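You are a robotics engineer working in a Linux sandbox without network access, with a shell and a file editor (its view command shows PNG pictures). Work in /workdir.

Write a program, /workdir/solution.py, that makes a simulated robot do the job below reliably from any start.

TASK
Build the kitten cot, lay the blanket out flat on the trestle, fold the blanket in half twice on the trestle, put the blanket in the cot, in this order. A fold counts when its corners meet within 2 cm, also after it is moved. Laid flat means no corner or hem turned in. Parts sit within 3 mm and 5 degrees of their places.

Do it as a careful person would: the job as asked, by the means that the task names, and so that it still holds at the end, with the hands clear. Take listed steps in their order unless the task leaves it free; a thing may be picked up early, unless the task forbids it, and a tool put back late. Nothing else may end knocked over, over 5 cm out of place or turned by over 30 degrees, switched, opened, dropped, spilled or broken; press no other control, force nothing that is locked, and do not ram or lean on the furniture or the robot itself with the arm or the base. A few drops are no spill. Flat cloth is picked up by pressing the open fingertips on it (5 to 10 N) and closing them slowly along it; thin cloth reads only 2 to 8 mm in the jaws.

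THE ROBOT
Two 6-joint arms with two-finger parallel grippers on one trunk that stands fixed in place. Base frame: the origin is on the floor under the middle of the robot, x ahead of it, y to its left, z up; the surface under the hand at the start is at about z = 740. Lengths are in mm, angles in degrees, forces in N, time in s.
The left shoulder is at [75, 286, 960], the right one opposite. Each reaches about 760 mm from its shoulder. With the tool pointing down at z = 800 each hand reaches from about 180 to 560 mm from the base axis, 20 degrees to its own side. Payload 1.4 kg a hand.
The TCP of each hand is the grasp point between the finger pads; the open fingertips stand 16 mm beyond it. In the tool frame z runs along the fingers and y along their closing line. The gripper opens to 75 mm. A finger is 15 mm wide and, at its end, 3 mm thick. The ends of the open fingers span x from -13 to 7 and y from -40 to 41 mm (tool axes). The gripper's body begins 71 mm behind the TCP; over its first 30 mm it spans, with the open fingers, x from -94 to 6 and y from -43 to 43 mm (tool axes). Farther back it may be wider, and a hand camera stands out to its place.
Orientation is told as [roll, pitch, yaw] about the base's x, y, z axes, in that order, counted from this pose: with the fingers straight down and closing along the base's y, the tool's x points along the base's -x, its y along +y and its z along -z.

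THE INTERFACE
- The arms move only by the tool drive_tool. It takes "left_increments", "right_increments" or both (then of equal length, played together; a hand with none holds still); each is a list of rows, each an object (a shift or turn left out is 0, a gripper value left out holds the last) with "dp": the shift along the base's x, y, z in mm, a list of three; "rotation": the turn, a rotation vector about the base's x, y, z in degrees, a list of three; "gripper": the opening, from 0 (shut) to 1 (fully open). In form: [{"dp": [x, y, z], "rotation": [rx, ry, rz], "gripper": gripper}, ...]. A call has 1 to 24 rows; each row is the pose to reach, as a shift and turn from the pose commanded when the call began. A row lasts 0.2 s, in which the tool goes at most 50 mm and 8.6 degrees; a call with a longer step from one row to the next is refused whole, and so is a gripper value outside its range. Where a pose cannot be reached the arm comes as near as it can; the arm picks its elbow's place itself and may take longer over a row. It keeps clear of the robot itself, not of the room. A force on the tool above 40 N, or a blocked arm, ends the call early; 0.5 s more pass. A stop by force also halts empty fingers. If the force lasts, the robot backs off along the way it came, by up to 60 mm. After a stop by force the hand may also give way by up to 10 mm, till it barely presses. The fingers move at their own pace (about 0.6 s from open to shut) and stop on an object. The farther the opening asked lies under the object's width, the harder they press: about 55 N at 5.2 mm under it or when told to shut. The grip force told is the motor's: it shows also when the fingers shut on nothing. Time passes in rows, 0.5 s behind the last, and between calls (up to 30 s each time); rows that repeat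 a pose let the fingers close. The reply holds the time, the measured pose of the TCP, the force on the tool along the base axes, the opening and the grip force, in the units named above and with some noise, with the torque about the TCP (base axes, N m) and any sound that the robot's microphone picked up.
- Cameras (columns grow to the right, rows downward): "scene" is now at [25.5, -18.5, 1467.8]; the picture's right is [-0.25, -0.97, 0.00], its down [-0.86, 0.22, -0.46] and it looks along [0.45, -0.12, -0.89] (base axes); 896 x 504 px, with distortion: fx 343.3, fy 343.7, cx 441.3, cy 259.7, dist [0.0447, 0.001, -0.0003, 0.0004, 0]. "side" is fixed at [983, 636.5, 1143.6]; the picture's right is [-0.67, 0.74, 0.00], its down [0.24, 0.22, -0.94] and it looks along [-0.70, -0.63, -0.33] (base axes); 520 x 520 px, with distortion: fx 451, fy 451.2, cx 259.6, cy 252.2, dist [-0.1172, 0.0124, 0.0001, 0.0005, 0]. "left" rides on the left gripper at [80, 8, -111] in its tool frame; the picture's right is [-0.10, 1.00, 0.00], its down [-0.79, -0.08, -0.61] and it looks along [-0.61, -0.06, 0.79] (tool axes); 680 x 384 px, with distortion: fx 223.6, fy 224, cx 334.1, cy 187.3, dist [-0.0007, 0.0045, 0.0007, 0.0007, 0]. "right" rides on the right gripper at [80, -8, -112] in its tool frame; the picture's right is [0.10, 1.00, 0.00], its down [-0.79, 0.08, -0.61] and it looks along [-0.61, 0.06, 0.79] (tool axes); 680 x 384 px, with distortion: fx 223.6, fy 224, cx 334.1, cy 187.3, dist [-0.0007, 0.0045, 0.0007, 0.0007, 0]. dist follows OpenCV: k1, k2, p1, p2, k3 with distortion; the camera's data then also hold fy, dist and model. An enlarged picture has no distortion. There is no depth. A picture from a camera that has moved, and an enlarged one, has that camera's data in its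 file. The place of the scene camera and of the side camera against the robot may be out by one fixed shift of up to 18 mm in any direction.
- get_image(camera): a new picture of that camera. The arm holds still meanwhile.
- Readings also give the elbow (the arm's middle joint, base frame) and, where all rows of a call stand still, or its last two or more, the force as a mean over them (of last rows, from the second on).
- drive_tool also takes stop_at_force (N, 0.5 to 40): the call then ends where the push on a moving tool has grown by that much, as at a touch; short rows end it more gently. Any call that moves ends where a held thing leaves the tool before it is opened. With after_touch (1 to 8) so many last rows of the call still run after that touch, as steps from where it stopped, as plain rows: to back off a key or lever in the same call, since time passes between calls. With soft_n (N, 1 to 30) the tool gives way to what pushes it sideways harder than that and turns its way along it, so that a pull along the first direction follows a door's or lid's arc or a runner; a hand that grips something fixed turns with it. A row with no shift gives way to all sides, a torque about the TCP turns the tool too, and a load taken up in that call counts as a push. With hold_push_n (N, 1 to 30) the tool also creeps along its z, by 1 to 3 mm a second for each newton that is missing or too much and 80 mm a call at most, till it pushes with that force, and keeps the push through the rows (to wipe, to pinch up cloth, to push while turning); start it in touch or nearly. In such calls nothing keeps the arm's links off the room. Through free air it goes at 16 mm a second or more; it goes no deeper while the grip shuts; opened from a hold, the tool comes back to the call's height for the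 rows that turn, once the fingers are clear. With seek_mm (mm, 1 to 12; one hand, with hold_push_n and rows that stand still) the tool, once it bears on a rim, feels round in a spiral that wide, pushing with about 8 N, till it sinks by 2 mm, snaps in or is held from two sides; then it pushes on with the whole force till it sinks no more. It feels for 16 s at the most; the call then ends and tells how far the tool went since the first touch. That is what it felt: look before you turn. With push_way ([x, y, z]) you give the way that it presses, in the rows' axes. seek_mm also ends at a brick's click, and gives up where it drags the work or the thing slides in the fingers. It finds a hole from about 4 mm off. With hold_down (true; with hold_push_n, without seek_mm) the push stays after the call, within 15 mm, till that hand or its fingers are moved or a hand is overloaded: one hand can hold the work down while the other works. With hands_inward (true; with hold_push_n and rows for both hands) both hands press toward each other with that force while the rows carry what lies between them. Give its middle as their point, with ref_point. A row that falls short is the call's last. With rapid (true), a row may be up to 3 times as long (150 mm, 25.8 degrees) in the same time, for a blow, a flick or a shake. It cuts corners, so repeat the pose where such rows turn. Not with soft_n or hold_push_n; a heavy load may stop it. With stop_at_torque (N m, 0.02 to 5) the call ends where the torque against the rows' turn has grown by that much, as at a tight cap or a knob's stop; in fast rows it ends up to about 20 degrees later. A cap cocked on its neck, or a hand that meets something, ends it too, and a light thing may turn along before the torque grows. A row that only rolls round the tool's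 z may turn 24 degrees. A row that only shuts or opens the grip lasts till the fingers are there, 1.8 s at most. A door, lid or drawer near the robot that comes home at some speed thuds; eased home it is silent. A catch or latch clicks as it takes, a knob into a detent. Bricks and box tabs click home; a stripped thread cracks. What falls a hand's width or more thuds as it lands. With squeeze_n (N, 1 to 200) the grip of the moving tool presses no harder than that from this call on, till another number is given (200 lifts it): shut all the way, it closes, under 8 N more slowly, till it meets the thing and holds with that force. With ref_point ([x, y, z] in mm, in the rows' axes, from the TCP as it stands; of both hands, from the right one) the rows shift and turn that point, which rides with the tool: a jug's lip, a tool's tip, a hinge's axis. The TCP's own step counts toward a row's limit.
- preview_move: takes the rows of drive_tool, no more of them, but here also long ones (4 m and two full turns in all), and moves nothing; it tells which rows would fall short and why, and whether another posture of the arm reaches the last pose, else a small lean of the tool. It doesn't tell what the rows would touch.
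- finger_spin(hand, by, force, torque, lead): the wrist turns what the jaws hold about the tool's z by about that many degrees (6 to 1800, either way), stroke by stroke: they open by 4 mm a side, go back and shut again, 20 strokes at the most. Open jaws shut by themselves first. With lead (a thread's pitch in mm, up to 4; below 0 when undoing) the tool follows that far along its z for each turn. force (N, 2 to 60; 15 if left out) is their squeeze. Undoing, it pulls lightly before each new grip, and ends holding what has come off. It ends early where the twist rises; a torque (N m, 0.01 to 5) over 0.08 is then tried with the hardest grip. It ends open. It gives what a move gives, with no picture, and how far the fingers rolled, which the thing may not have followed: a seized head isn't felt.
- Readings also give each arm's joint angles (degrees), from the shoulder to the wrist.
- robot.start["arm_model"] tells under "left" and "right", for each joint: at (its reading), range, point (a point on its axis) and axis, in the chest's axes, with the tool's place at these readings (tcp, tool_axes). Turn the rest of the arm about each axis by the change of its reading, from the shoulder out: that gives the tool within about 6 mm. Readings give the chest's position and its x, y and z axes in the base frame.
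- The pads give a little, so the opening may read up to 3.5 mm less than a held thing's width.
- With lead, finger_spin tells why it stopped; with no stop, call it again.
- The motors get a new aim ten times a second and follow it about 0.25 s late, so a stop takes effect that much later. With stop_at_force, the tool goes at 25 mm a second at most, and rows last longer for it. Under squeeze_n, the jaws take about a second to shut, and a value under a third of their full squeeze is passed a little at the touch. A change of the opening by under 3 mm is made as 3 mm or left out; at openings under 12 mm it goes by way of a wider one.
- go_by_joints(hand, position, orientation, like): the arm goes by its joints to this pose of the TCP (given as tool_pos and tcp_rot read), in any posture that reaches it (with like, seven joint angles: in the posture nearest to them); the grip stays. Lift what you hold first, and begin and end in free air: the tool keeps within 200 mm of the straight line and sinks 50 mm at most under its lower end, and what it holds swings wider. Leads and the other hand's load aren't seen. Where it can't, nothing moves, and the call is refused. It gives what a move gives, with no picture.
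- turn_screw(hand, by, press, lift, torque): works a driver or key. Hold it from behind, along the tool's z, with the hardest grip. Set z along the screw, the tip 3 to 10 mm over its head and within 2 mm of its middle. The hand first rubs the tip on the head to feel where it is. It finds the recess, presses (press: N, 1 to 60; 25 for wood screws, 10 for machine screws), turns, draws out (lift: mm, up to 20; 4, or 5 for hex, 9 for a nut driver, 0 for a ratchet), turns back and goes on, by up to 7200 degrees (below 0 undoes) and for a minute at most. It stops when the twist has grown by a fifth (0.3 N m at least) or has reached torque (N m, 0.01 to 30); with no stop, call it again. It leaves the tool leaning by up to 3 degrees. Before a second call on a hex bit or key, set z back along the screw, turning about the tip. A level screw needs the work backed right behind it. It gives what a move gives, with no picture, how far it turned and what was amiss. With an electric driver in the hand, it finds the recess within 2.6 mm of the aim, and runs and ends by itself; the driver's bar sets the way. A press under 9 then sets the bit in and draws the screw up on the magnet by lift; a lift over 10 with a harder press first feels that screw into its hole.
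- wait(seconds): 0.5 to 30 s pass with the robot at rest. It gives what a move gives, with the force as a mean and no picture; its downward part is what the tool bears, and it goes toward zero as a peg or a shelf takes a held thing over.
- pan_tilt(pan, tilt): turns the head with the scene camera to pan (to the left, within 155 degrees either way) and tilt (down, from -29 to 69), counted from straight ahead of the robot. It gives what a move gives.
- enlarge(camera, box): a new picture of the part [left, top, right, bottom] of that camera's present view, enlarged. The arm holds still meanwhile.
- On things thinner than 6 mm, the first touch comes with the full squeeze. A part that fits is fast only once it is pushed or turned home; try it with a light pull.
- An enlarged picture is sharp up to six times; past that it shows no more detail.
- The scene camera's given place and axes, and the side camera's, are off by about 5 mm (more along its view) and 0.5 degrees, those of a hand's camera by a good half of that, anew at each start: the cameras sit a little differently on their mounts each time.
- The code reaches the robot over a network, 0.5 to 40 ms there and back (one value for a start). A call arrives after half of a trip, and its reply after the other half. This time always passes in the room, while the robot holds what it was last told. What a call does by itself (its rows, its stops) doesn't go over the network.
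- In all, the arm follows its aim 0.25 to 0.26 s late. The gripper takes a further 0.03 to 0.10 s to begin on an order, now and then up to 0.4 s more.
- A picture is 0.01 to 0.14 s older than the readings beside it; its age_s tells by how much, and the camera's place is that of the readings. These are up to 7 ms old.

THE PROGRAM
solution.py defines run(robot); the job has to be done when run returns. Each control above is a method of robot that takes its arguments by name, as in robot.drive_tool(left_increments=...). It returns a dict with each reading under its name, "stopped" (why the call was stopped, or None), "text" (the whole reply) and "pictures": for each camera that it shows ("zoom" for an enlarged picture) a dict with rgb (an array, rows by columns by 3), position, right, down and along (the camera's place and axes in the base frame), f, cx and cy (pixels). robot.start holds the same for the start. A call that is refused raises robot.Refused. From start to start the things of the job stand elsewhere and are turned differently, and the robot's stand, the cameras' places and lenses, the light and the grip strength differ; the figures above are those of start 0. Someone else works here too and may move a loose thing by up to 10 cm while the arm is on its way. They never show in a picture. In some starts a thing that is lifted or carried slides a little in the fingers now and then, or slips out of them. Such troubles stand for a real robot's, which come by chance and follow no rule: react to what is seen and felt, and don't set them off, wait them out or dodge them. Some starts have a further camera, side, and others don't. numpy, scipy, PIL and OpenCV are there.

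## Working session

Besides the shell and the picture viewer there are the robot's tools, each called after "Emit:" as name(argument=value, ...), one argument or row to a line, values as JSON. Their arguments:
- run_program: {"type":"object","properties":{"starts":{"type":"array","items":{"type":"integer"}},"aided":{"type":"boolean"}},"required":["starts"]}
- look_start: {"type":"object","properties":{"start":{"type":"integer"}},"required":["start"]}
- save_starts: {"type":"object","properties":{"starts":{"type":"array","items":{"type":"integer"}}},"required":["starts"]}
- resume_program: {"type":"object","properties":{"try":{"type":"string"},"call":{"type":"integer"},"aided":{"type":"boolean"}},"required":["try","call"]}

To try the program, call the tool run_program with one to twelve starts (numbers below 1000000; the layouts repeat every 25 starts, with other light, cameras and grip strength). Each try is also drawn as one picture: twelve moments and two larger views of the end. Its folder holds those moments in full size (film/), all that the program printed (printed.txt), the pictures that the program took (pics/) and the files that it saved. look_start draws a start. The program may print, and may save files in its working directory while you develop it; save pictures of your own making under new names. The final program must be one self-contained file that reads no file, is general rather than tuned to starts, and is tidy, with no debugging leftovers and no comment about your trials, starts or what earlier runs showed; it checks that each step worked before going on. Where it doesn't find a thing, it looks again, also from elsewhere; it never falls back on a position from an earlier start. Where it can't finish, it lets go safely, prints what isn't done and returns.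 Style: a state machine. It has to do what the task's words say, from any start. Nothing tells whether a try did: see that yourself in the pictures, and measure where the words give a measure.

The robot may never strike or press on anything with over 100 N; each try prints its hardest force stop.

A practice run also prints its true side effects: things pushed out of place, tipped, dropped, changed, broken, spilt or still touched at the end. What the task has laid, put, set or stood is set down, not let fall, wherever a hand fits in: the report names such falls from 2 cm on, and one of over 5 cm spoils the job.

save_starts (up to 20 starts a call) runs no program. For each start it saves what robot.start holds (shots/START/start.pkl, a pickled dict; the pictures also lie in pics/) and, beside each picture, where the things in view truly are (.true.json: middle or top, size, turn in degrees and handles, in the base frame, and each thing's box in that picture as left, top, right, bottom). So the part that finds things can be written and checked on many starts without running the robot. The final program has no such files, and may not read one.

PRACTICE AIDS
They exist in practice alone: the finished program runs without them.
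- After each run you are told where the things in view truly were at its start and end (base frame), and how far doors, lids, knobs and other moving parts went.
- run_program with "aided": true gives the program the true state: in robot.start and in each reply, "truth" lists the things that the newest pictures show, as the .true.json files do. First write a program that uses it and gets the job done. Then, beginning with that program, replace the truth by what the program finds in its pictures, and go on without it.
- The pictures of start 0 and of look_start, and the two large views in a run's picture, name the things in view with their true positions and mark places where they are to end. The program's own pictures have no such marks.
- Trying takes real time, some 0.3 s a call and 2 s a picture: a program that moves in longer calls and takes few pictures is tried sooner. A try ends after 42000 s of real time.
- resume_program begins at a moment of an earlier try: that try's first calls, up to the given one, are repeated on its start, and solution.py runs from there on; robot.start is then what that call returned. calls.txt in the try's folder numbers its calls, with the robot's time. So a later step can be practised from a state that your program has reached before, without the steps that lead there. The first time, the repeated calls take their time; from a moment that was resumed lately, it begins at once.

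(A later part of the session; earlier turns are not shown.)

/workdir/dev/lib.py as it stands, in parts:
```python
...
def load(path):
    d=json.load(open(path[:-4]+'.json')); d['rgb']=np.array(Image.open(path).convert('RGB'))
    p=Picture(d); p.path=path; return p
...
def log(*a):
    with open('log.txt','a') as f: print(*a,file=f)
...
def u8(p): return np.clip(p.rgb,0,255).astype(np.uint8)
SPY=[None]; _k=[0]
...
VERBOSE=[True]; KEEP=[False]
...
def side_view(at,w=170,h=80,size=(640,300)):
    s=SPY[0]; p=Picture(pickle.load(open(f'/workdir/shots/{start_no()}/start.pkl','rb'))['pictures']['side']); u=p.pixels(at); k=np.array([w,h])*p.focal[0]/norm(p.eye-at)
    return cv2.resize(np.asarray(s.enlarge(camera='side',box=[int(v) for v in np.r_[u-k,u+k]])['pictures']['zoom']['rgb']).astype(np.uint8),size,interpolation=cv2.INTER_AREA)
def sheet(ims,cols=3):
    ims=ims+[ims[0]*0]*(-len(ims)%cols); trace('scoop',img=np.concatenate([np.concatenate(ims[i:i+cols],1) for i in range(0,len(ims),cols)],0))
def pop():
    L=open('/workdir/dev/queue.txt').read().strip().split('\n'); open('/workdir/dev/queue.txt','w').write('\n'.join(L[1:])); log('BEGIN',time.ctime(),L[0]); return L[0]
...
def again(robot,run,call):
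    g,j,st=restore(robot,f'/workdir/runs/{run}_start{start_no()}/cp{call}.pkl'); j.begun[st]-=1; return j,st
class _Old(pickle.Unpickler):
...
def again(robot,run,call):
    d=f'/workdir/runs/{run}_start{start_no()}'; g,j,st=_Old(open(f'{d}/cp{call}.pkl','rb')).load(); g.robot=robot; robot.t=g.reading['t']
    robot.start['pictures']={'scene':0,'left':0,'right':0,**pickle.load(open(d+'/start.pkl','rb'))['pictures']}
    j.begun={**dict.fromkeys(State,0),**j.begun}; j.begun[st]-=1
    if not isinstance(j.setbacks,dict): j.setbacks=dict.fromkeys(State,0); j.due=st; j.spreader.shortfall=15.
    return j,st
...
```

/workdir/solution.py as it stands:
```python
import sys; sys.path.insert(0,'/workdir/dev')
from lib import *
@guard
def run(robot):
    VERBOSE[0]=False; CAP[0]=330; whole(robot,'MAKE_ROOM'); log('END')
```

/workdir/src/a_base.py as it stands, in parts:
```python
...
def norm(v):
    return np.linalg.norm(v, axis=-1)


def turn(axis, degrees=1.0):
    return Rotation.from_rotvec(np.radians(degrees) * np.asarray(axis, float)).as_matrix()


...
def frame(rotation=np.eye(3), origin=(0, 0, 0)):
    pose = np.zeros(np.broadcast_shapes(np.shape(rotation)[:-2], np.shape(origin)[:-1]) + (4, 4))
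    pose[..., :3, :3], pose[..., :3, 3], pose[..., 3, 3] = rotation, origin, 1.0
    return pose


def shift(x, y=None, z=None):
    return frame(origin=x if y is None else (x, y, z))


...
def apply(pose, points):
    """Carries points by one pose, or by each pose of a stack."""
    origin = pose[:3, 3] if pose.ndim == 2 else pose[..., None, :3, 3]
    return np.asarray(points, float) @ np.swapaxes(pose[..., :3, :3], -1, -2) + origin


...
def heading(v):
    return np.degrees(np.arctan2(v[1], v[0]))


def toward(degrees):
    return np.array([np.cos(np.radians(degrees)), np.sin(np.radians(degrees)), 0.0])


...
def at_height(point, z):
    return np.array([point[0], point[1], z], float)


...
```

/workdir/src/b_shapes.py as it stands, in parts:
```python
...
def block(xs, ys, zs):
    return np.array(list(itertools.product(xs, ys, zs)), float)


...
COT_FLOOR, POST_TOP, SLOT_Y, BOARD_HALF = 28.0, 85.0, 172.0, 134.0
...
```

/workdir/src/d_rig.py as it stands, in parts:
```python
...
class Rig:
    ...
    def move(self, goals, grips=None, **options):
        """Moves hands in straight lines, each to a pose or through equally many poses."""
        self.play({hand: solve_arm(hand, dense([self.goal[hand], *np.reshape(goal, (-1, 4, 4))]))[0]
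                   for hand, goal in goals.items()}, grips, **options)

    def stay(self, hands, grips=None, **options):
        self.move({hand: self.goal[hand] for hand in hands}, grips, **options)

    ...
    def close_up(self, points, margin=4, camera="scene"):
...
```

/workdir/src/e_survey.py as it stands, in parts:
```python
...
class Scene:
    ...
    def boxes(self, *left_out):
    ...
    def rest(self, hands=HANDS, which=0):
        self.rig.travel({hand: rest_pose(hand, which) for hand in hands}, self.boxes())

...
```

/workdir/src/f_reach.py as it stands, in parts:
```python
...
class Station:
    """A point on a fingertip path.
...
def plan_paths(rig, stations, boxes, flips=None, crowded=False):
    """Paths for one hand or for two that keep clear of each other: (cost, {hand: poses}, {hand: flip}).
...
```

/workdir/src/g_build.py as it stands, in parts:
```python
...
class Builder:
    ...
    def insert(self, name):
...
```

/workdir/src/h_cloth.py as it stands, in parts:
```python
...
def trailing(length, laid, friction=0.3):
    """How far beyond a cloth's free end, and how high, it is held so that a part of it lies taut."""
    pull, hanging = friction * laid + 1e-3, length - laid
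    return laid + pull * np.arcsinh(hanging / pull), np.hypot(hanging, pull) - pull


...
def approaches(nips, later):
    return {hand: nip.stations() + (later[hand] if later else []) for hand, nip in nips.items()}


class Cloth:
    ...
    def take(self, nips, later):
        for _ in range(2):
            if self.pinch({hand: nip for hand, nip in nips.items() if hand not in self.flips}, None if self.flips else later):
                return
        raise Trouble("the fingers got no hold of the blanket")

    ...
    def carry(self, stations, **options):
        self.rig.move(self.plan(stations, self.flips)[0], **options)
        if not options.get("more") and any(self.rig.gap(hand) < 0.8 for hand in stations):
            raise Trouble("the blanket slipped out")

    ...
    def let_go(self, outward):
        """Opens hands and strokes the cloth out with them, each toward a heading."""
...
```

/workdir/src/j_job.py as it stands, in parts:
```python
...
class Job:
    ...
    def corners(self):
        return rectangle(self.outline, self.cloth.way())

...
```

View /tmp/m.png

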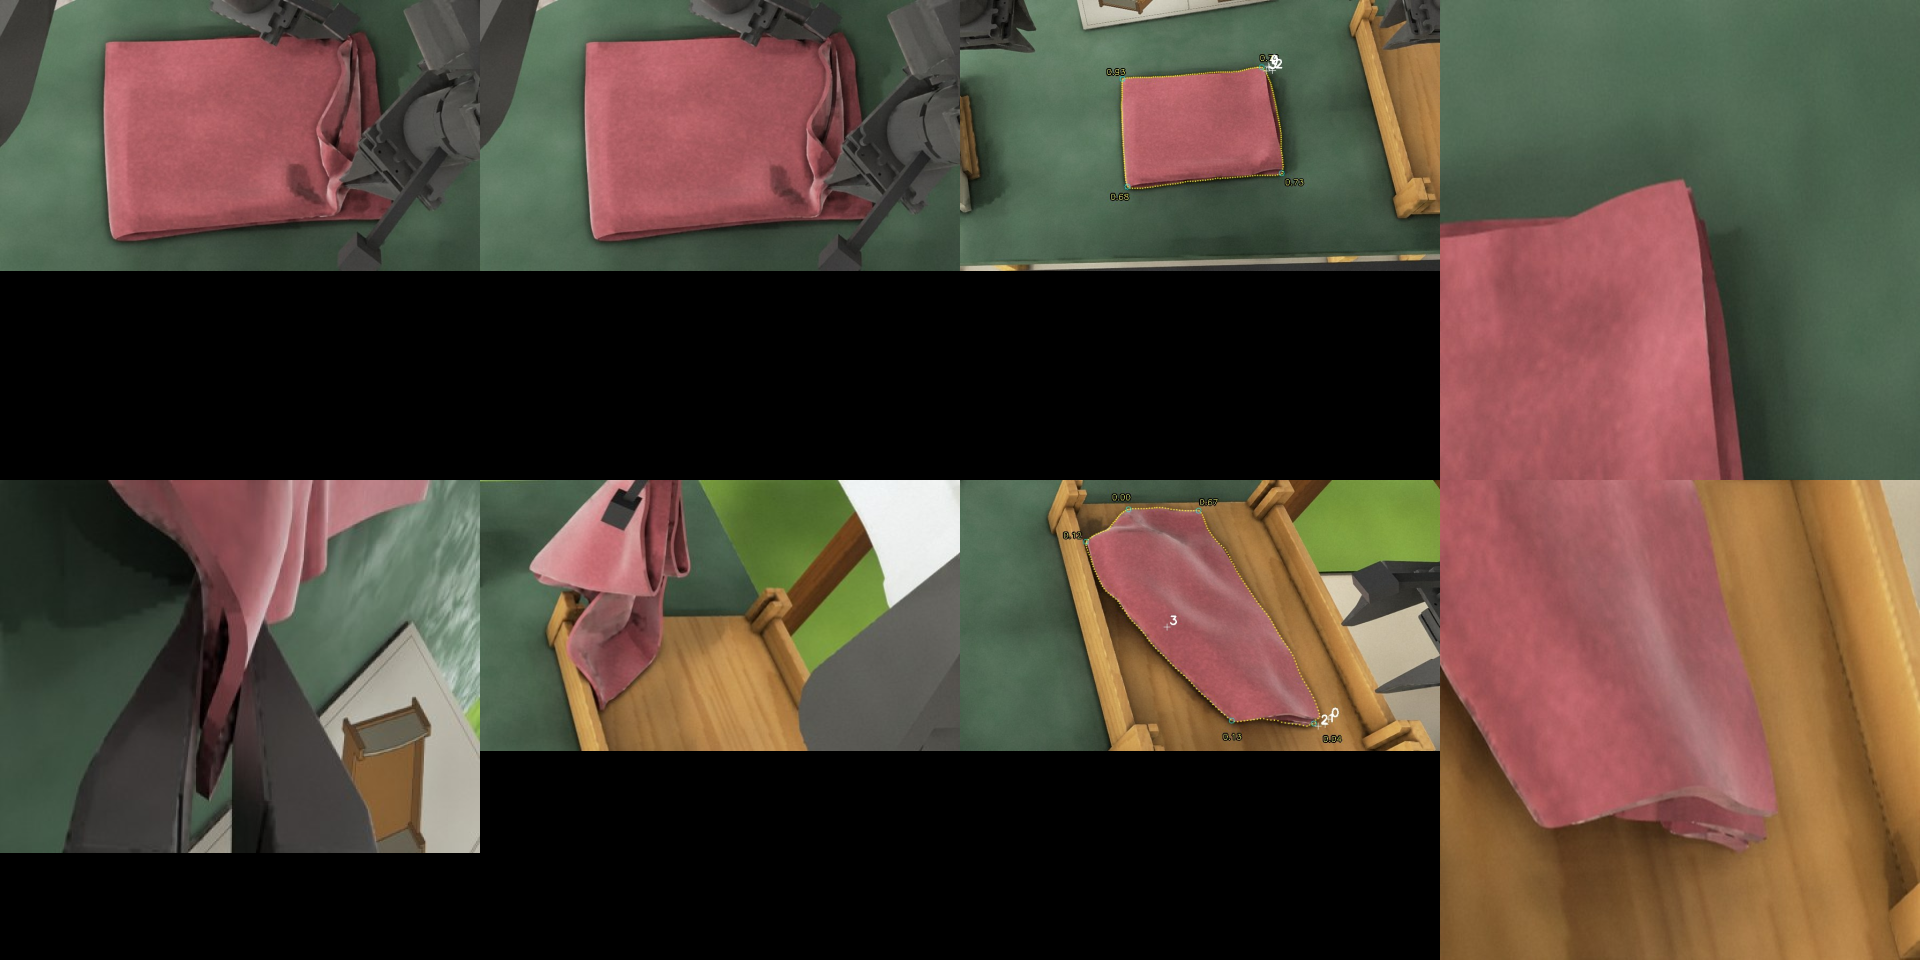

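```bash
cd /workdir && cat > dev/exp.py <<'EOF'
from lib import *
import lib
def rel(c,tag):
    SPY[0].get_image(camera='scene') if tag[0]=='!' else None
    C=np.array(SPY[0].T['blanket']['own_corners'],float)[c.ids][[1,0,3,2]]
    log(tag,(C-at_height(C[0],740)).astype(int).tolist(),'max',int(max(norm((a-b)[:2]) for a in C for b in C)),C[0],SPY[0].T['blanket']['lies_open'])
def try_crease(robot,run,call,hands={'left':1,'right':-1},inset=30,depth=55,before=70,step=18,splay=0,see=False,cot=False,drag=30,low=28,edge=1,turn_by=90,**k):
    j,st=again(robot,run,call); P.update(k); c=j.cloth; rig=c.rig; R=j.corners(); ims=[]
    if edge<0: R=np.roll(R,2,0)
    mid=R[2:].mean(0); way=heading(R[:2].mean(0)-mid); L=norm(R[:2].mean(0)-mid); half=norm(R[2]-R[3])/2-inset
    src=frame(turn(EZ,way),mid); hang=L-depth+20
    if see: PEEK[:]=[see,[]]
    nips={h:Nip(apply(src,(depth,s*half,0)),way-s*splay,before,0,(3,1,4),step) for h,s in hands.items()}
    dst=c.scene.cot@frame(turn(EZ,90),(0,-135,COT_FLOOR)) if cot else frame(turn(EZ,way+turn_by),R.mean(0))@shift(-L/2,0,0)
    def row(F,course,**o): return {h:[Station(apply(F,(run,s*(half+4),up)),heading(F[:3,0]),0,(0.5,0.2,0.3),opening=20,margin=4,**o) for run,up in course] for h,s in hands.items()}
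    def shot(at): ims.append(np.concatenate([side_view(at,230,200,(460,400)),cv2.resize(u8(rig.close_up(at+block((-190,190),(-190,190),[0]),0)),(460,400),interpolation=cv2.INTER_AREA)]))
    try:
        rel(c,'!before')
        lift=row(src,[(depth+20,110),(L*0.6,hang-20),(L*0.7,hang+50)])
        course=[(L+drag,hang+50+90*cot),(L+drag,hang+15)]+[(L+drag-r,u) for r,u in (trailing(hang,s*hang,0.3) for s in (0.05,0.2,0.4,0.6,0.75))]+[(depth,low)]
        lay=row(dst,course)
        c.take(nips,{h:lift[h][2:]+lay[h][1::3] for h in hands}); rel(c,'!pinched')
        c.carry({h:lift[h]+lay[h][:1] for h in hands},pace=0.4); rig.stay(list(hands),bias=rig.sag(list(hands),0.7),rows=4)
        shot(apply(dst,(L+drag,0,150))); rel(c,'hang')
        c.carry({h:lay[h][1:5] for h in hands},pace=0.4); shot(apply(dst,(L/2,0,60))); rel(c,'half')
        c.carry({h:lay[h][5:] for h in hands},pace=0.4); shot(apply(dst,(L/2,0,30))); rel(c,'laid')
        c.let_go({h:heading(dst[:3,0])+180-20*s for h,s in hands.items()}); c.scene.rest(which=2); shot(apply(dst,(L/2,0,0))); rel(c,'end')
    finally:
        if see: sheet(PEEK[1],5)
        if ims: sheet(ims,4)
EOF
cat > dev/sol_queue.py <<'EOF'
import sys; sys.path.insert(0,'/workdir/dev')
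from exp import *
@guard
def run(robot):
    VERBOSE[0]=False; exec(pop()); log('END')
EOF
cp dev/sol_queue.py solution.py; ls shots/13/pics; cat > dev/queue.txt <<'EOF'
try_crease(robot,'059',101,{'right':0},see='right',cot=True)
try_crease(robot,'059',101,see='left')
EOF
sed -n 1,60p src/b_shapes.py; python3 -c "
import sys; sys.path.insert(0,'dev')
from lib import *
L=pickle.load(open('dev/layouts.pkl','rb'))
for s in range(25):
    l=L[s]; print(s,'table',l['table'][:2,3],int(heading(l['table'][:3,0])),'cot',l['cot'][:2,3],int(heading(l['cot'][:3,1])),'rack',l['rack'][:2,3],'leaf',l['leaflet'][:2,3], 'side' if glob.glob(f'shots/{s}/pics/*side*') else '')
"
```

```text
000_left.json
000_left.png
000_left.true.json
000_right.json
000_right.png
000_right.true.json
000_scene.json
000_scene.png
000_scene.true.json
000_side.json
000_side.png
000_side.true.json


# ---------------------------------------------------------------- rigid shapes and their outlines

def block(xs, ys, zs):
    return np.array(list(itertools.product(xs, ys, zs)), float)


def plate(outline, thickness=9.0):
    return np.array([(x, y, z) for x, z in outline for y in (-thickness / 2, thickness / 2)], float)


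def mirrored(outline):
    return list(outline) + [(-x, z) for x, z in outline]


COT_FLOOR, POST_TOP, SLOT_Y, BOARD_HALF = 28.0, 85.0, 172.0, 134.0
COT = [block((-136, 136), (-188, 188), (20, COT_FLOOR))] + [
    part * (sx, sy, 1) for sx in (-1, 1) for sy in (-1, 1) for part in (
        block((136, 147), (0, 157), (12, 59)), block((135.5, 149), (156.5, 188), (0, POST_TOP)),
        block((125.5, 136), (156.5, 166), (COT_FLOOR, POST_TOP)),
        block((125.5, 136), (178, 188), (COT_FLOOR, POST_TOP)))]
COT_BOXES = [block((-136, 136), (-188, 188), (0, COT_FLOOR))] + [
    part * (sx, 1, 1) for sx in (-1, 1) for part in (
        block((136, 147), (-157, 157), (0, 59)), block((125.5, 149), (156.5, 188), (0, POST_TOP)),
        block((125.5, 149), (-188, -156.5), (0, POST_TOP)))]
COT_RIM = np.r_[block((-149, 149), np.linspace(-188, 188, 9), [20]), block(np.linspace(-149, 149, 7), (-188, 188), [20])]
BOARDS = {
    "headboard": [plate(mirrored([(133, 0), (134, 5), (134, 61), (84.5, 111), (41, 114), (0, 115.5)]))]
    + [plate([(84.5 * s, 111), (75 * s, 149), (41 * s, 114), (60 * s, 100)]) for s in (-1, 1)],
    "footboard": [plate(mirrored([(133, 0), (134, 5), (134, 61), (67, 67.5), (0, 70)]))],
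}
PAW = np.array([0.0, 0.0, 72.0])
SEATS = {"headboard": shift(0, SLOT_Y, COT_FLOOR), "footboard": shift(0, -SLOT_Y, COT_FLOOR)}
RACK = block((-80, 80), (-47, 47), (0, 26))
RACK_SLOT = {"headboard": shift(0, 25, 6), "footboard": shift(0, -25, 6)}
LEAFLET = [np.array([(x, y, z) for x in (-210, 210) for y, z in ((0, 0), (3, 0), (133, 265), (136, 265))], float)]


def gripper_shape(hand, gap):
    """The finger ends and the hand camera, and the parts of the hand that may hide them."""
    inner, side = gap / 2 + 0.3, SIDE[hand]
    levels = ((15.4, -5.6, 2.1), (-12.6, -29.4, 7.5), (-28.6, -43.1, 14.5))
    parts = [np.array([(x, s * y, z) for z, back, thickness in pair for x in (back, 5.9)
                       for y in (inner, inner + thickness)])
             for s in (-1, 1) for pair in zip(levels, levels[1:])]
    along, right = unit([-0.61, -0.061 * side, 0.79]), unit([-0.1 * side, 0.995, 0])
    parts.append(block(*[(-10.1, 10.1)] * 3) @ [right, np.cross(along, right), along] + (86.5, 8.2 * side, -121.6))
    rest = [block((-96, 6), (s * inner, s * (inner + 18)), (-55, -27)) for s in (-1, 1)]
    rest += [block((-98, 8), (-inner - 24, inner + 24), (-78, -50)), block((-92, -10), (-33, 33), (-230, -70)),
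             block((-20, 72), (5 * side - 7, 5 * side + 7), (-128, -112))]
    return parts, rest


def tints(rgb, blur=0.8):
    """Log ratios of red and of blue to green, which shade hardly changes."""
    logs = np.log(cv2.GaussianBlur(rgb.astype(np.float32), (0, 0), blur) + 6.0)
    return logs[..., 0] - logs[..., 1], logs[..., 2] - logs[..., 1]


0 table [530.   0.] 0 cot [ 385. -420.] 0 rack [361. 267.] leaf [662.2 127.5] side
1 table [580. -50.] 0 cot [ 435. -470.] 0 rack [481. 313.] leaf [686.   -4.7] side
2 table [ 630. -100.] 0 cot [ 485. -520.] 0 rack [424. 256.] leaf [771.2  95.3] side
3 table [481. 410.] 45 cot [675.  11.] 45 rack [ 75. 596.] leaf [530.5 490.9] side
4 table [580. -50.] 0 cot [ 435. -470.] 0 rack [482. 224.] leaf [709.3  96.9] side
5 table [580.  50.] 0 cot [ 435. -370.] 0 rack [448. 310.] leaf [715.6 262. ] side
6 table [516. 375.] 45 cot [711. -25.] 45 rack [199. 565.] leaf [614.2 445.8] side
7 table [ 580. -150.] 0 cot [ 435. -570.] 0 rack [391. 199.] leaf [724.2 -31.2] side
8 table [516. 375.] 45 cot [711. -25.] 45 rack [219. 612.] leaf [467.3 633.6] side
9 table [ 580. -150.] 0 cot [ 435. -570.] 0 rack [366. 221.] leaf [ 672.1 -100.6] side
10 table [530.   0.] 0 cot [ 385. -420.] 0 rack [460. 438.] leaf [640.3 111.3] side
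11 table [ 630. -100.] 0 cot [ 485. -520.] 0 rack [538. 232.] leaf [780.8 -78. ] side
12 table [ 630. -100.] 0 cot [ 485. -520.] 0 rack [437. 207.] leaf [717.6  29.1] side
13 table [580.  50.] 0 cot [ 435. -370.] 0 rack [387. 411.] leaf [691.5  18.8] side
14 table [580. -50.] 0 cot [ 435. -470.] 0 rack [435. 356.] leaf [640.8  44.5] side
15 table [ 630. -100.] 0 cot [ 485. -520.] 0 rack [529. 290.] leaf [716.8 -55.5] side
16 table [580.  50.] 0 cot [ 435. -370.] 0 rack [414. 336.] leaf [686.1  26.4] side
17 table [580.  50.] 0 cot [ 435. -370.] 0 rack [443. 362.] leaf [634.3 247.9] side
18 table [580. -50.] 0 cot [ 435. -470.] 0 rack [532. 385.] leaf [655.2 -74.1] side
19 table [ 580. -250.] 0 cot [ 435. -670.] 0 rack [392. 171.] leaf [ 686.  -158.9] side
20 table [ 630. -100.] 0 cot [ 485. -520.] 0 rack [459. 215.] leaf [731.5  30.5] side
21 table [ 580. -150.] 0 cot [ 435. -570.] 0 rack [460. 125.] leaf [727.5  -3.3] side
22 table [580.  50.] 0 cot [ 435. -370.] 0 rack [478. 340.] leaf [662.5  50.5] side
23 table [ 530. -150.] 0 cot [ 385. -570.] 0 rack [434. 256.] leaf [ 572.7 -112.3] side
24 table [ 530. -100.] 0 cot [ 385. -520.] 0 rack [368. 227.] leaf [585.7 -29.3] side
```

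Emit:
resume_program(
  try="059_start13",
  call=101,
  aided=true,
)

```text
start 13: the program ran to its end; ended at 210 s after 25 calls; force stops 0; side effects: kb blanket is still touched; picture: runs/060_start13/film.png
truly, at the start (base frame, mm): headboard middle [379.0, 435.0, 820.0], turned 20.0 degrees; footboard middle [396.0, 388.0, 781.0], turned 20.0 degrees; blanket middle [426.0, 14.0, 764.0], its own corners [[366.0, 67.0, 743.0], [500.0, 126.0, 754.0], [414.0, -8.0, 799.0], [269.0, -83.0, 743.0]], 23% lying open; trestle top [580.0, 50.0, 740.0], turned -90.0 degrees; cot top [435.0, -370.0, 768.0], turned -90.0 degrees; board rack middle [387.0, 411.0, 753.0], turned 20.0 degrees; kitten cot middle [435.0, -370.0, 782.0], turned -90.0 degrees
truly, at the end (base frame, mm): headboard middle [379.0, 435.0, 820.0], turned 20.0 degrees; footboard middle [396.0, 388.0, 781.0], turned 20.0 degrees; blanket middle [576.0, -473.0, 1021.0], its own corners [[641.0, -470.0, 920.0], [632.0, -506.0, 896.0], [629.0, -486.0, 878.0], [609.0, -474.0, 865.0]], 9% lying open; trestle top [580.0, 50.0, 740.0], turned -90.0 degrees; cot top [434.0, -461.0, 768.0], turned -90.0 degrees; kitten cot middle [434.0, -461.0, 782.0], turned -90.0 degrees
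```

```bash
cd /workdir; cut -c1-260 runs/060_start13/log.txt; ls runs/060_start13/*.jpg
```

```text
BEGIN Mon Jan  4 00:44:43 2027 try_crease(robot,'059',101,{'right':0},see='right',cot=True)
!before [[0, 0, 3], [-4, -11, 10], [0, -5, 15], [-1, -2, 21]] max 11 [ 515. -127.  743.] 0.26
[6 t=192.2 r=15] pressed 69.80 tips [[0, -2, 15], [-69, -2, 1]] C [[206, 96, 2], [216, 91, 9], [211, 96, 14], [208, 95, 20]] 
[9 t=193.5 r=24] closing 50.50 tips [[-9, 0, 14], [-58, -1, 1]] C [[201, 97, 2], [211, 92, 9], [208, 95, 13], [201, 91, 20]] 
[12 t=194.9 r=34] closing 34.40 tips [[-17, -1, 15], [-48, -4, 1]] C [[200, 98, 2], [210, 92, 9], [207, 95, 14], [199, 92, 20]] 
[15 t=196.8 r=49] closing 19.50 tips [[-22, -3, 11], [-38, -5, 1]] C [[196, 100, 2], [206, 93, 9], [203, 95, 15], [190, 93, 20]] 
[18 t=197.8 r=58] closing 8.40 tips [[-17, 3, 10], [-24, 1, 6]] C [[196, 100, 2], [207, 94, 9], [204, 95, 15], [190, 94, 20]] 
[20 t=199.6 r=71] pinched [('r', 8.4, array([-2,  0, 41]))] CORNER [[195, 97, -20]] d001_pinched.jpg
!pinched [[0, 0, 3], [-5, -11, 10], [-4, -7, 16], [-6, 6, 21]] max 17 [ 519. -121.  743.] 0.23
[24 t=210.4 r=137] scoop d002_scoop.jpg
EXC Refused('634 is not a number from 0 to 520') [('run', 5), ('<module>', 1), ('try_crease', 24), ('shot', 16), ('side_view', 211), ('call', 36), ('call', 68), ('_answer', 54)]
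runs/060_start13/d001_pinched.jpg
runs/060_start13/d002_scoop.jpg
```

View /workdir/runs/060_start13/d002_scoop.jpg

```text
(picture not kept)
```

View /workdir/runs/060_start13/film.png

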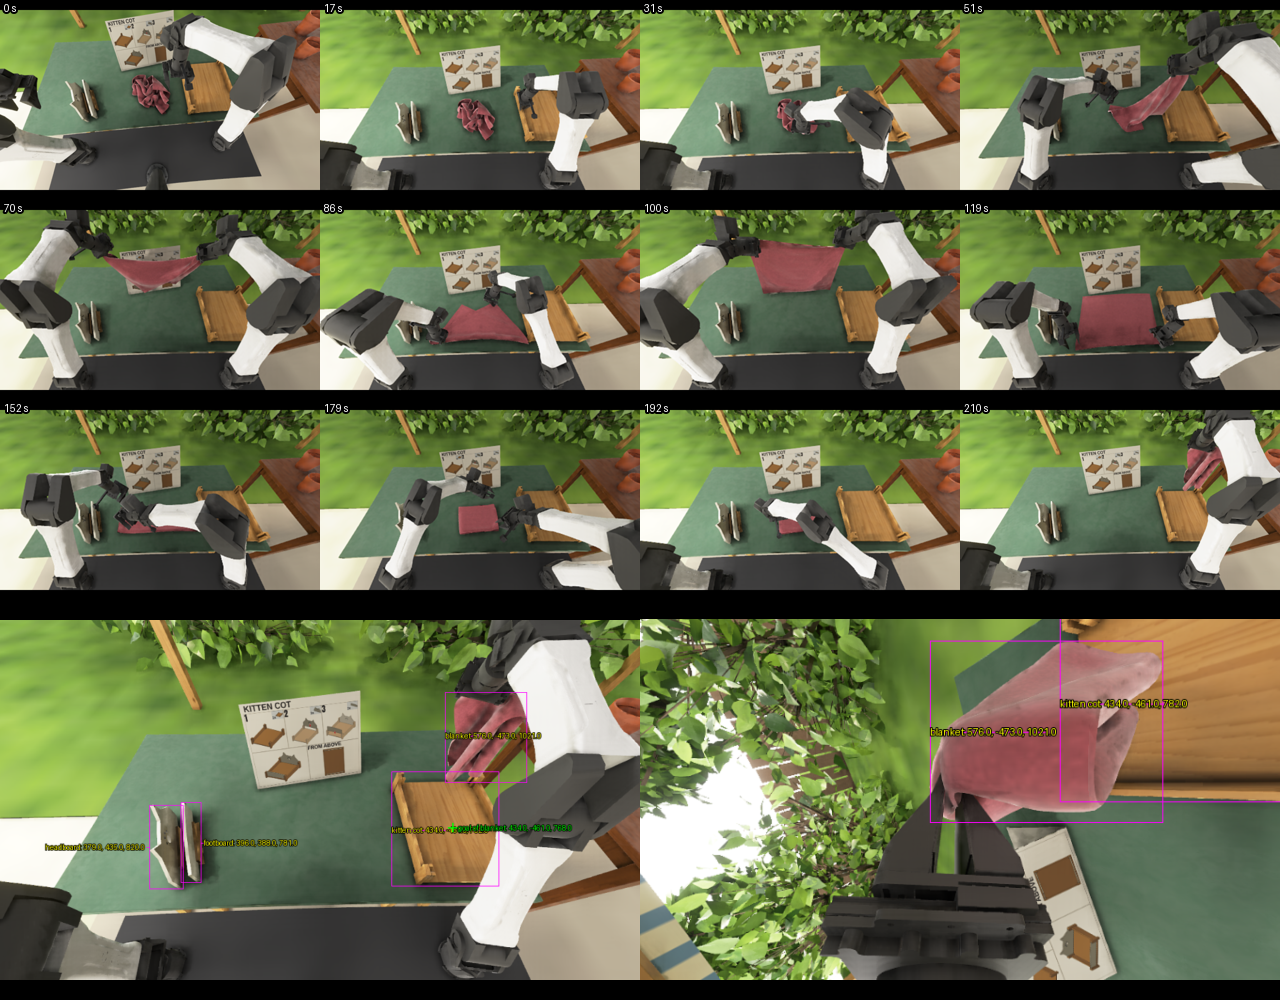

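```bash
cd /workdir && sed -i 's/box=\[int(v) for v in np.r_\[u-k,u+k\]\]/box=[int(v) for v in np.clip(np.r_[u-k,u+k],0,520)]/' dev/lib.py && cat > dev/queue.txt <<'EOF'
try_crease(robot,'059',101)
try_crease(robot,'059',101,{'right':0})
EOF
```

```text
(no output)
```

Emit:
resume_program(
  try="059_start13",
  call=101,
  aided=true,
)

```text
start 13: the program ran to its end; ended at 182 s after 1 calls; force stops 0; side effects: none; picture: runs/061_start13/film.png
truly, at the start (base frame, mm): headboard middle [379.0, 435.0, 820.0], turned 20.0 degrees; footboard middle [396.0, 388.0, 781.0], turned 20.0 degrees; blanket middle [426.0, 14.0, 764.0], its own corners [[366.0, 67.0, 743.0], [500.0, 126.0, 754.0], [414.0, -8.0, 799.0], [269.0, -83.0, 743.0]], 23% lying open; trestle top [580.0, 50.0, 740.0], turned -90.0 degrees; cot top [435.0, -370.0, 768.0], turned -90.0 degrees; board rack middle [387.0, 411.0, 753.0], turned 20.0 degrees; kitten cot middle [435.0, -370.0, 782.0], turned -90.0 degrees
truly, at the end (base frame, mm): headboard middle [379.0, 435.0, 820.0], turned 20.0 degrees; footboard middle [396.0, 388.0, 781.0], turned 20.0 degrees; blanket middle [411.0, -20.0, 751.0], its own corners [[514.0, -129.0, 761.0], [515.0, -132.0, 755.0], [511.0, -138.0, 750.0], [515.0, -127.0, 743.0]], 26% lying open; trestle top [580.0, 50.0, 740.0], turned -90.0 degrees; cot top [434.0, -461.0, 768.0], turned -90.0 degrees; kitten cot middle [434.0, -461.0, 782.0], turned -90.0 degrees; board rack middle [387.0, 411.0, 753.0], turned 20.0 degrees; cot leaflet middle [755.0, 17.0, 873.0], turned -80.0 degrees
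```

Emit:
resume_program(
  try="059_start13",
  call=101,
  aided=true,
)

```text
start 13: the program ran to its end; ended at 222 s after 24 calls; force stops 0; side effects: none; picture: runs/062_start13/film.png
truly, at the start (base frame, mm): headboard middle [379.0, 435.0, 820.0], turned 20.0 degrees; footboard middle [396.0, 388.0, 781.0], turned 20.0 degrees; blanket middle [426.0, 14.0, 764.0], its own corners [[366.0, 67.0, 743.0], [500.0, 126.0, 754.0], [414.0, -8.0, 799.0], [269.0, -83.0, 743.0]], 23% lying open; trestle top [580.0, 50.0, 740.0], turned -90.0 degrees; cot top [435.0, -370.0, 768.0], turned -90.0 degrees; board rack middle [387.0, 411.0, 753.0], turned 20.0 degrees; kitten cot middle [435.0, -370.0, 782.0], turned -90.0 degrees
truly, at the end (base frame, mm): headboard middle [379.0, 435.0, 820.0], turned 20.0 degrees; footboard middle [396.0, 388.0, 781.0], turned 20.0 degrees; blanket middle [443.0, -37.0, 757.0], its own corners [[543.0, 45.0, 768.0], [566.0, 33.0, 763.0], [577.0, 46.0, 759.0], [538.0, 41.0, 743.0]], 24% lying open; trestle top [580.0, 50.0, 740.0], turned -90.0 degrees; cot top [434.0, -461.0, 768.0], turned -90.0 degrees
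```

```bash
cd /workdir; for r in 061 062; do cut -c1-260 runs/${r}_start13/log.txt; ls runs/${r}_start13/*.jpg; done
```

```text
BEGIN Mon Jan  4 00:49:10 2027 try_crease(robot,'059',101)
!before [[0, 0, 3], [-4, -11, 10], [0, -5, 15], [-1, -2, 21]] max 11 [ 515. -127.  743.] 0.26
EXC Trouble('the blanket is out of reach') [('run', 5), ('<module>', 1), ('try_crease', 22), ('take', 115), ('pinch', 122), ('plan', 103)]
BEGIN Mon Jan  4 00:49:43 2027 try_crease(robot,'059',101,{'right':0})
!before [[0, 0, 3], [-4, -11, 10], [0, -5, 15], [-1, -2, 21]] max 11 [ 515. -127.  743.] 0.26
[4 t=192.1 r=13] pressed [(array([-2.1, -0. , -1.7]), array([ 0.5, -0.1, -0.9]))] 
[7 t=197.5 r=51] pinched [('r', 8.1, array([-2,  0, 40]))] CORNER [[193, 99, -20]] d001_pinched.jpg
!pinched [[0, 0, 3], [-6, -11, 10], [-7, -7, 16], [-7, 10, 20]] max 21 [ 521. -124.  743.] 0.23
hang [[0, 0, 17], [28, 14, 19], [43, 18, 45], [39, 26, 75]] max 46 [537.  56. 757.] 0.08
half [[0, 0, 3], [47, 19, 20], [41, 1, 32], [14, 2, 36]] max 50 [540.  44. 743.] 0.17
laid [[0, 0, 3], [39, 5, 19], [27, -8, 23], [4, 4, 28]] max 39 [538.  41. 743.] 0.22
end [[0, 0, 3], [39, 5, 19], [28, -8, 23], [5, 4, 28]] max 39 [538.  41. 743.] 0.24
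[24 t=221.7 r=168] scoop d002_scoop.jpg
END
runs/062_start13/d001_pinched.jpg
runs/062_start13/d002_scoop.jpgls: cannot access 'runs/061_start13/*.jpg': No such file or directory
```

View /workdir/runs/062_start13/d002_scoop.jpg

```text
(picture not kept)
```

```bash
cd /workdir && cat dev/off_job.py; cat > /tmp/t1.py <<'EOF'
import sys; sys.path.insert(0,'/workdir/dev')
from lib import *
import lib
g,j,st=lib._Old(open('/workdir/runs/059_start13/cp101.pkl','rb')).load(); c=j.cloth; R0=j.corners(); print(R0)
for edge in (1,-1):
 R=np.roll(R0,2,0) if edge<0 else R0
 mid=R[2:].mean(0); way=heading(R[:2].mean(0)-mid); L=norm(R[:2].mean(0)-mid)
 src=frame(turn(EZ,way),mid)
 for hands in ({'left':1,'right':-1},{'left':-1,'right':1}):
  for splay,inset,depth in ((0,30,55),(20,35,50),(45,42,42),(70,50,35),(90,55,30)):
    half=norm(R[2]-R[3])/2-inset
    nips={h:Nip(apply(src,(depth,s*half,0)),way-s*splay,70,0,(2,0.5,4),18) for h,s in hands.items()}
    cost,paths,fl=plan_paths(g,approaches(nips,None),j.scene.boxes('table','blanket','headboard','footboard'))
    print(edge,hands,splay,round(cost,1),fl,[p[1,:3,2] for p in paths.values()])
EOF
python3 /tmp/t1.py
```

```text
import sys; sys.path.insert(0,'/workdir/dev')
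from lib import *
import lib
from lib import _Old
s,call=map(int,sys.argv[2:4]); g,j,st=_Old(open(f'runs/{sys.argv[1]}_start{s}/cp{call}.pkl','rb')).load()
r=Ideal(); r.P=dict(g.sent); g.robot=r; c=j.cloth; j.setbacks=dict.fromkeys(State,0); j.spreader.shortfall=15.
o=j.outline; c.look=lambda:o; t=time.time()
try: getattr(j,sys.argv[4])()
except Trouble as e: print(e,[(t.name,t.lineno) for t in traceback.extract_tb(e.__traceback__)[1:]])
print(r.t,time.time()-t)
[[ 318.5 -137.3  740. ]
 [ 518.8 -130.6  740. ]
 [ 503.   138.1  740. ]
 [ 295.2  114.1  740. ]]
1 {'left': 1, 'right': -1} 0 inf {'left': 1, 'right': 1} [array([ 0. , -0.3, -1. ]), array([ 0.7, -0.1, -0.7])]
1 {'left': 1, 'right': -1} 20 9.2 {'right': 1, 'left': 1} [array([ 0. , -0.3, -1. ]), array([ 0.7,  0.1, -0.7])]
1 {'left': 1, 'right': -1} 45 5.1 {'left': 1, 'right': 1} [array([ 0. , -0.4, -0.9]), array([ 0.4,  0.1, -0.9])]
1 {'left': 1, 'right': -1} 70 4.9 {'right': 1, 'left': 1} [array([-0.1, -0.4, -0.9]), array([ 0.3,  0.1, -1. ])]
1 {'left': 1, 'right': -1} 90 7.7 {'left': 1, 'right': 1} [array([-0.2, -0.5, -0.8]), array([ 0.2,  0.2, -1. ])]
1 {'left': -1, 'right': 1} 0 inf {'left': 0, 'right': 1} [array([ 0.3, -0.2, -0.9]), array([ 0.5,  0.2, -0.9])]
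1 {'left': -1, 'right': 1} 20 inf {'left': 1, 'right': 1} [array([ 0.2, -0.5, -0.9]), array([ 0.4,  0.1, -0.9])]
1 {'left': -1, 'right': 1} 45 inf {} []
1 {'left': -1, 'right': 1} 70 34.0 {'left': 1, 'right': 0} [array([ 0.2, -0.2, -1. ]), array([-0.2,  0.8, -0.6])]
1 {'left': -1, 'right': 1} 90 14.1 {'left': 0, 'right': 0} [array([ 0.3,  0. , -1. ]), array([-0.1,  0.7, -0.7])]
-1 {'left': 1, 'right': -1} 0 22.8 {'right': 0, 'left': 0} [array([ 0.8,  0. , -0.6]), array([-0. ,  0.3, -1. ])]
-1 {'left': 1, 'right': -1} 20 9.9 {'right': 0, 'left': 0} [array([ 0.7, -0.1, -0.7]), array([ 0.1,  0.3, -1. ])]
-1 {'left': 1, 'right': -1} 45 5.3 {'right': 0, 'left': 0} [array([ 0.5, -0.1, -0.9]), array([ 0.1,  0.5, -0.9])]
-1 {'left': 1, 'right': -1} 70 6.4 {'left': 0, 'right': 0} [array([ 0.4, -0.3, -0.9]), array([-0.1,  0.5, -0.8])]
-1 {'left': 1, 'right': -1} 90 11.2 {'left': 0, 'right': 0} [array([ 0.3, -0.3, -0.9]), array([-0.2,  0.5, -0.9])]
-1 {'left': -1, 'right': 1} 0 304.9 {'right': 1, 'left': 0} [array([ 0.6, -0.2, -0.8]), array([ 0.3,  0.2, -0.9])]
-1 {'left': -1, 'right': 1} 20 inf {'left': 0, 'right': 0} [array([ 0.6, -0. , -0.8]), array([-0.1,  0.5, -0.8])]
-1 {'left': -1, 'right': 1} 45 inf {} []
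-1 {'left': -1, 'right': 1} 70 31.4 {'left': 1, 'right': 0} [array([-0.1, -0.8, -0.6]), array([ 0.2,  0.2, -1. ])]
-1 {'left': -1, 'right': 1} 90 13.0 {'left': 1, 'right': 1} [array([-0. , -0.7, -0.7]), array([ 0.2,  0.1, -1. ])]
```

```bash
cd /workdir && python3 - <<'EOF'
s=open('dev/exp.py').read()
s=s.replace("heading(F[:3,0]),0,(0.5,0.2,0.3),opening=20,margin=4,**o)","heading(F[:3,0])-splay*s*np.clip(1.3-up/100,0,1),last*(up<120),(0.4,0.2,0.3),opening=20,margin=4,sway=-25*s*np.clip(up/100-0.3,0,1),**o)")
s=s.replace("edge=1,turn_by=90,","edge=1,turn_by=90,last=15,taut=8,").replace("s*(half+4)","s*(half+taut)").replace("(3,1,4),step","(2,0.5,4),step").replace("+180-20*s","+180-splay*s")
open('dev/exp.py','w').write(s)
EOF
cat > dev/queue.txt <<'EOF'
try_crease(robot,'059',101,inset=44,depth=44,splay=45,before=74,step=14)
try_crease(robot,'059',101,inset=44,depth=44,splay=45,before=74,step=14,edge=-1,turn_by=-90,see='right')
EOF
```

```text
(no output)
```

Emit:
resume_program(
  try="059_start13",
  call=101,
  aided=true,
)

```text
start 13: the program ran to its end; ended at 224 s after 24 calls; force stops 0; side effects: none; picture: runs/063_start13/film.png
truly, at the start (base frame, mm): headboard middle [379.0, 435.0, 820.0], turned 20.0 degrees; footboard middle [396.0, 388.0, 781.0], turned 20.0 degrees; blanket middle [426.0, 14.0, 764.0], its own corners [[366.0, 67.0, 743.0], [500.0, 126.0, 754.0], [414.0, -8.0, 799.0], [269.0, -83.0, 743.0]], 23% lying open; trestle top [580.0, 50.0, 740.0], turned -90.0 degrees; cot top [435.0, -370.0, 768.0], turned -90.0 degrees; board rack middle [387.0, 411.0, 753.0], turned 20.0 degrees; kitten cot middle [435.0, -370.0, 782.0], turned -90.0 degrees
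truly, at the end (base frame, mm): headboard middle [379.0, 435.0, 820.0], turned 20.0 degrees; footboard middle [396.0, 388.0, 781.0], turned 20.0 degrees; blanket middle [421.0, -16.0, 752.0], its own corners [[534.0, 83.0, 759.0], [548.0, 73.0, 749.0], [532.0, 96.0, 748.0], [515.0, 98.0, 743.0]], 27% lying open; trestle top [580.0, 50.0, 740.0], turned -90.0 degrees; cot top [434.0, -461.0, 768.0], turned -90.0 degrees
```

Emit:
resume_program(
  try="059_start13",
  call=101,
  aided=true,
)

```text
start 13: the program ran to its end; ended at 231 s after 38 calls; force stops 0; side effects: none; picture: runs/064_start13/film.png
truly, at the start (base frame, mm): headboard middle [379.0, 435.0, 820.0], turned 20.0 degrees; footboard middle [396.0, 388.0, 781.0], turned 20.0 degrees; blanket middle [426.0, 14.0, 764.0], its own corners [[366.0, 67.0, 743.0], [500.0, 126.0, 754.0], [414.0, -8.0, 799.0], [269.0, -83.0, 743.0]], 23% lying open; trestle top [580.0, 50.0, 740.0], turned -90.0 degrees; cot top [435.0, -370.0, 768.0], turned -90.0 degrees; board rack middle [387.0, 411.0, 753.0], turned 20.0 degrees; kitten cot middle [435.0, -370.0, 782.0], turned -90.0 degrees
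truly, at the end (base frame, mm): headboard middle [379.0, 435.0, 820.0], turned 20.0 degrees; footboard middle [396.0, 388.0, 781.0], turned 20.0 degrees; blanket middle [419.0, -3.0, 756.0], its own corners [[304.0, -113.0, 764.0], [297.0, -111.0, 746.0], [303.0, -109.0, 743.0], [442.0, 103.0, 743.0]], 25% lying open; trestle top [580.0, 50.0, 740.0], turned -90.0 degrees; cot top [434.0, -461.0, 768.0], turned -90.0 degrees
```

```bash
cd /workdir; for r in 063 064; do cut -c1-360 runs/${r}_start13/log.txt; ls runs/${r}_start13/*.jpg; done
```

```text
BEGIN Mon Jan  4 00:54:14 2027 try_crease(robot,'059',101,inset=44,depth=44,splay=45,before=74,step=14)
!before [[0, 0, 3], [-4, -11, 10], [0, -5, 15], [-1, -2, 21]] max 11 [ 515. -127.  743.] 0.26
[3 t=190.9 r=16] pressed [(array([0.9, 0.2, 1.6]), array([ 0.1, -0.4, -0.9])), (array([-1.7,  2.1,  3.5]), array([ 0.4,  0.2, -0.9]))] 
[7 t=195.4 r=48] pinched [('l', 8.4, array([-4,  0, 41])), ('r', 7.8, array([ 0, -3, 40]))] CORNER [[120, 178, -21]] CORNER [[258, -34, -20]] d001_pinched.jpg
!pinched [[0, 0, 3], [-5, -11, 10], [-2, -7, 14], [-4, 0, 20]] max 12 [ 519. -121.  743.] 0.23
hang [[0, 0, 62], [20, -10, 58], [23, -24, 63], [52, -20, 93]] max 55 [570. 100. 802.] 0.07
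half [[0, 0, 3], [18, -3, 6], [44, -30, 3], [39, -24, 12]] max 53 [531.  92. 743.] 0.18
laid [[0, 0, 3], [17, -3, 8], [33, -25, 9], [25, -18, 19]] max 41 [515.  98. 743.] 0.24
end [[0, 0, 3], [17, -2, 8], [33, -25, 9], [19, -15, 19]] max 41 [515.  98. 743.] 0.27
[24 t=223.9 r=207] scoop d002_scoop.jpg
END
runs/063_start13/d001_pinched.jpg
runs/063_start13/d002_scoop.jpg
BEGIN Mon Jan  4 00:58:15 2027 try_crease(robot,'059',101,inset=44,depth=44,splay=45,before=74,step=14,edge=-1,turn_by=-90,see='right')
!before [[0, 0, 3], [-4, -11, 10], [0, -5, 15], [-1, -2, 21]] max 11 [ 515. -127.  743.] 0.26
[6 t=195.6 r=20] pressed 74.40 tips [[-73, 1, -3], [0, 1, 11]] C [[-59, 2, 3], [-63, 14, 11], [-62, 7, 18], [-57, 6, 25]] 
[9 t=196.6 r=29] closing 55.20 tips [[-59, 2, -2], [-5, 2, 10]] C [[-65, 3, 3], [-68, 16, 13], [-67, 10, 20], [-62, 8, 26]] 
[12 t=197.8 r=39] closing 36.00 tips [[-40, 4, -2], [-7, 3, 11]] C [[-55, 3, 2], [-52, 18, 17], [-54, 12, 19], [-56, 13, 39]] 
[15 t=199.2 r=49] closing 17.70 tips [[-22, 4, -2], [-8, 4, 9]] C [[-37, 3, 3], [-35, 20, 16], [-39, 15, 18], [-40, 20, 44]] 
[18 t=200.3 r=57] closing 7.80 tips [[-10, 4, 2], [-4, 4, 6]] C [[-22, 2, 7], [-24, 19, 18], [-27, 14, 21], [-37, 20, 42]] 
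[21 t=202.1 r=73] pinched [('l', 7.8, array([-1,  1, 40])), ('r', 7.4, array([-3,  0, 41]))] CORNER [[60, -96, 10]] CORNER [[-15, 0, -1], [-20, 10, 12], [-18, 16, 9], [-30, 16, 33]] d001_pinched.jpg
!pinched [[0, 0, 40], [-9, -15, 51], [-3, -12, 54], [0, -23, 75]] max 23 [480. -95. 780.] 0.23
hang [[0, 0, 274], [-11, -7, 293], [-6, -10, 289], [-4, -34, 299]] max 34 [ 578.  -65. 1014.] 0.07
half [[0, 0, 6], [-38, -189, 136], [-39, -195, 132], [-30, -215, 143]] max 217 [465. 107. 746.] 0.18
laid [[0, 0, 3], [-102, -190, 43], [-97, -194, 40], [-83, -206, 53]] max 222 [441. 101. 743.] 0.22
end [[0, 0, 3], [-139, -212, 3], [-145, -214, 6], [-138, -216, 24]] max 258 [442. 103. 743.] 0.25
[38 t=231.2 r=214] scoop d002_scoop.jpg
[38 t=231.2 r=214] scoop d003_scoop.jpg
END
runs/064_start13/d001_pinched.jpg
runs/064_start13/d002_scoop.jpg
runs/064_start13/d003_scoop.jpg
```

View /workdir/runs/063_start13/d002_scoop.jpg

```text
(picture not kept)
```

View /workdir/runs/064_start13/d002_scoop.jpg

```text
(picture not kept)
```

View /workdir/runs/064_start13/d003_scoop.jpg

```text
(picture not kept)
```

```bash
cd /workdir && cat >> dev/exp.py <<'EOF'
def try_squeeze(robot,run,call,hands={'left':1,'right':-1},d=30,see=False,cot=False,drag=20,low=10,turn_by=-90,taut=10,whole=True,lean=0,hangturn=1,**k):
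    j,st=again(robot,run,call); P.update(k); c=j.cloth; rig=c.rig; R=np.roll(j.corners(),2,0); ims=[]
    mid=R[2:].mean(0); way=heading(R[:2].mean(0)-mid); L=norm(R[:2].mean(0)-mid); depth=d*.707; half=norm(R[2]-R[3])/2-depth
    src=frame(turn(EZ,way),mid); hang=L-depth-15
    if see: PEEK[:]=[see,[]]
    nips={h:Nip(R[2 if s>0 else 3]+d*toward(way-45*s),way+45*s,37.5,37.5,(2,0.5,4)) for h,s in hands.items()}
    dst=c.scene.cot@frame(turn(EZ,90),(0,-135,COT_FLOOR)) if cot else frame(turn(EZ,way+turn_by),R.mean(0))@shift(-L/2,0,0)
    def row(F,course,**o): return {h:[Station(apply(F,(run,s*(half-20+taut),up)),heading(F[:3,0])+45*s*(1-hangturn*np.clip(up/100-0.3,0,1)),0,(0.4,0.2,0.3+(up<40)),opening=20,margin=4,sway=-30*s*np.clip(up/100-0.3,0,1),**o) for run,up in course] for h,s in hands.items()}
    def shot(at): ims.append(np.concatenate([side_view(at,230,200,(460,400)),cv2.resize(u8(rig.close_up(at+block((-190,190),(-190,190),[0]),0)),(460,400),interpolation=cv2.INTER_AREA)]))
    try:
        rel(c,'!before')
        lift=row(src,[(depth+40,110),(L*0.6,hang-20),(L*0.7,hang+50)])
        course=[(L+drag,hang+50+90*cot),(L+drag,hang+15)]+[(L+drag-r,u) for r,u in (trailing(hang,s*hang,0.3) for s in (0.05,0.2,0.4,0.6,0.75))]+[(depth,low)]
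        lay=row(dst,course)
        c.take(nips,{h:lift[h][2:]+lay[h][1::3] for h in hands}); rel(c,'!pinched')
        if not whole: return
        c.carry({h:lift[h]+lay[h][:1] for h in hands},pace=0.4); rig.stay(list(hands),bias=rig.sag(list(hands),0.7),rows=4)
        shot(apply(dst,(L+drag,0,150))); rel(c,'hang')
        c.carry({h:lay[h][1:5] for h in hands},pace=0.4); shot(apply(dst,(L/2,0,60))); rel(c,'half')
        c.carry({h:lay[h][5:] for h in hands},pace=0.4); shot(apply(dst,(L/2,0,30))); rel(c,'laid')
        rig.stay(list(hands),{h:(10,75) for h in hands},rows=8); c.flips={}; rel(c,'!open')
        rig.move({h:shift(70*EZ-10*toward(heading(dst[:3,0])-45*s))@rig.goal[h] for h,s in hands.items()},pace=0.4); c.scene.rest(which=2); shot(apply(dst,(L/2,0,0))); rel(c,'end')
    finally:
        if see: sheet(PEEK[1],5)
        if ims: sheet(ims,4)
EOF
cat > dev/queue.txt <<'EOF'
try_squeeze(robot,'059',101,see='right')
EOF
```

```text
(no output)
```

Emit:
resume_program(
  try="059_start13",
  call=101,
  aided=true,
)

```text
start 13: the program ran to its end; ended at 182 s after 1 calls; force stops 0; side effects: none; picture: runs/065_start13/film.png
truly, at the start (base frame, mm): headboard middle [379.0, 435.0, 820.0], turned 20.0 degrees; footboard middle [396.0, 388.0, 781.0], turned 20.0 degrees; blanket middle [426.0, 14.0, 764.0], its own corners [[366.0, 67.0, 743.0], [500.0, 126.0, 754.0], [414.0, -8.0, 799.0], [269.0, -83.0, 743.0]], 23% lying open; trestle top [580.0, 50.0, 740.0], turned -90.0 degrees; cot top [435.0, -370.0, 768.0], turned -90.0 degrees; board rack middle [387.0, 411.0, 753.0], turned 20.0 degrees; kitten cot middle [435.0, -370.0, 782.0], turned -90.0 degrees
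truly, at the end (base frame, mm): headboard middle [379.0, 435.0, 820.0], turned 20.0 degrees; footboard middle [396.0, 388.0, 781.0], turned 20.0 degrees; blanket middle [411.0, -20.0, 751.0], its own corners [[514.0, -129.0, 761.0], [515.0, -132.0, 755.0], [511.0, -138.0, 750.0], [515.0, -127.0, 743.0]], 26% lying open; trestle top [580.0, 50.0, 740.0], turned -90.0 degrees; cot top [434.0, -461.0, 768.0], turned -90.0 degrees; kitten cot middle [434.0, -461.0, 782.0], turned -90.0 degrees; board rack middle [387.0, 411.0, 753.0], turned 20.0 degrees; cot leaflet middle [755.0, 17.0, 873.0], turned -80.0 degrees
```

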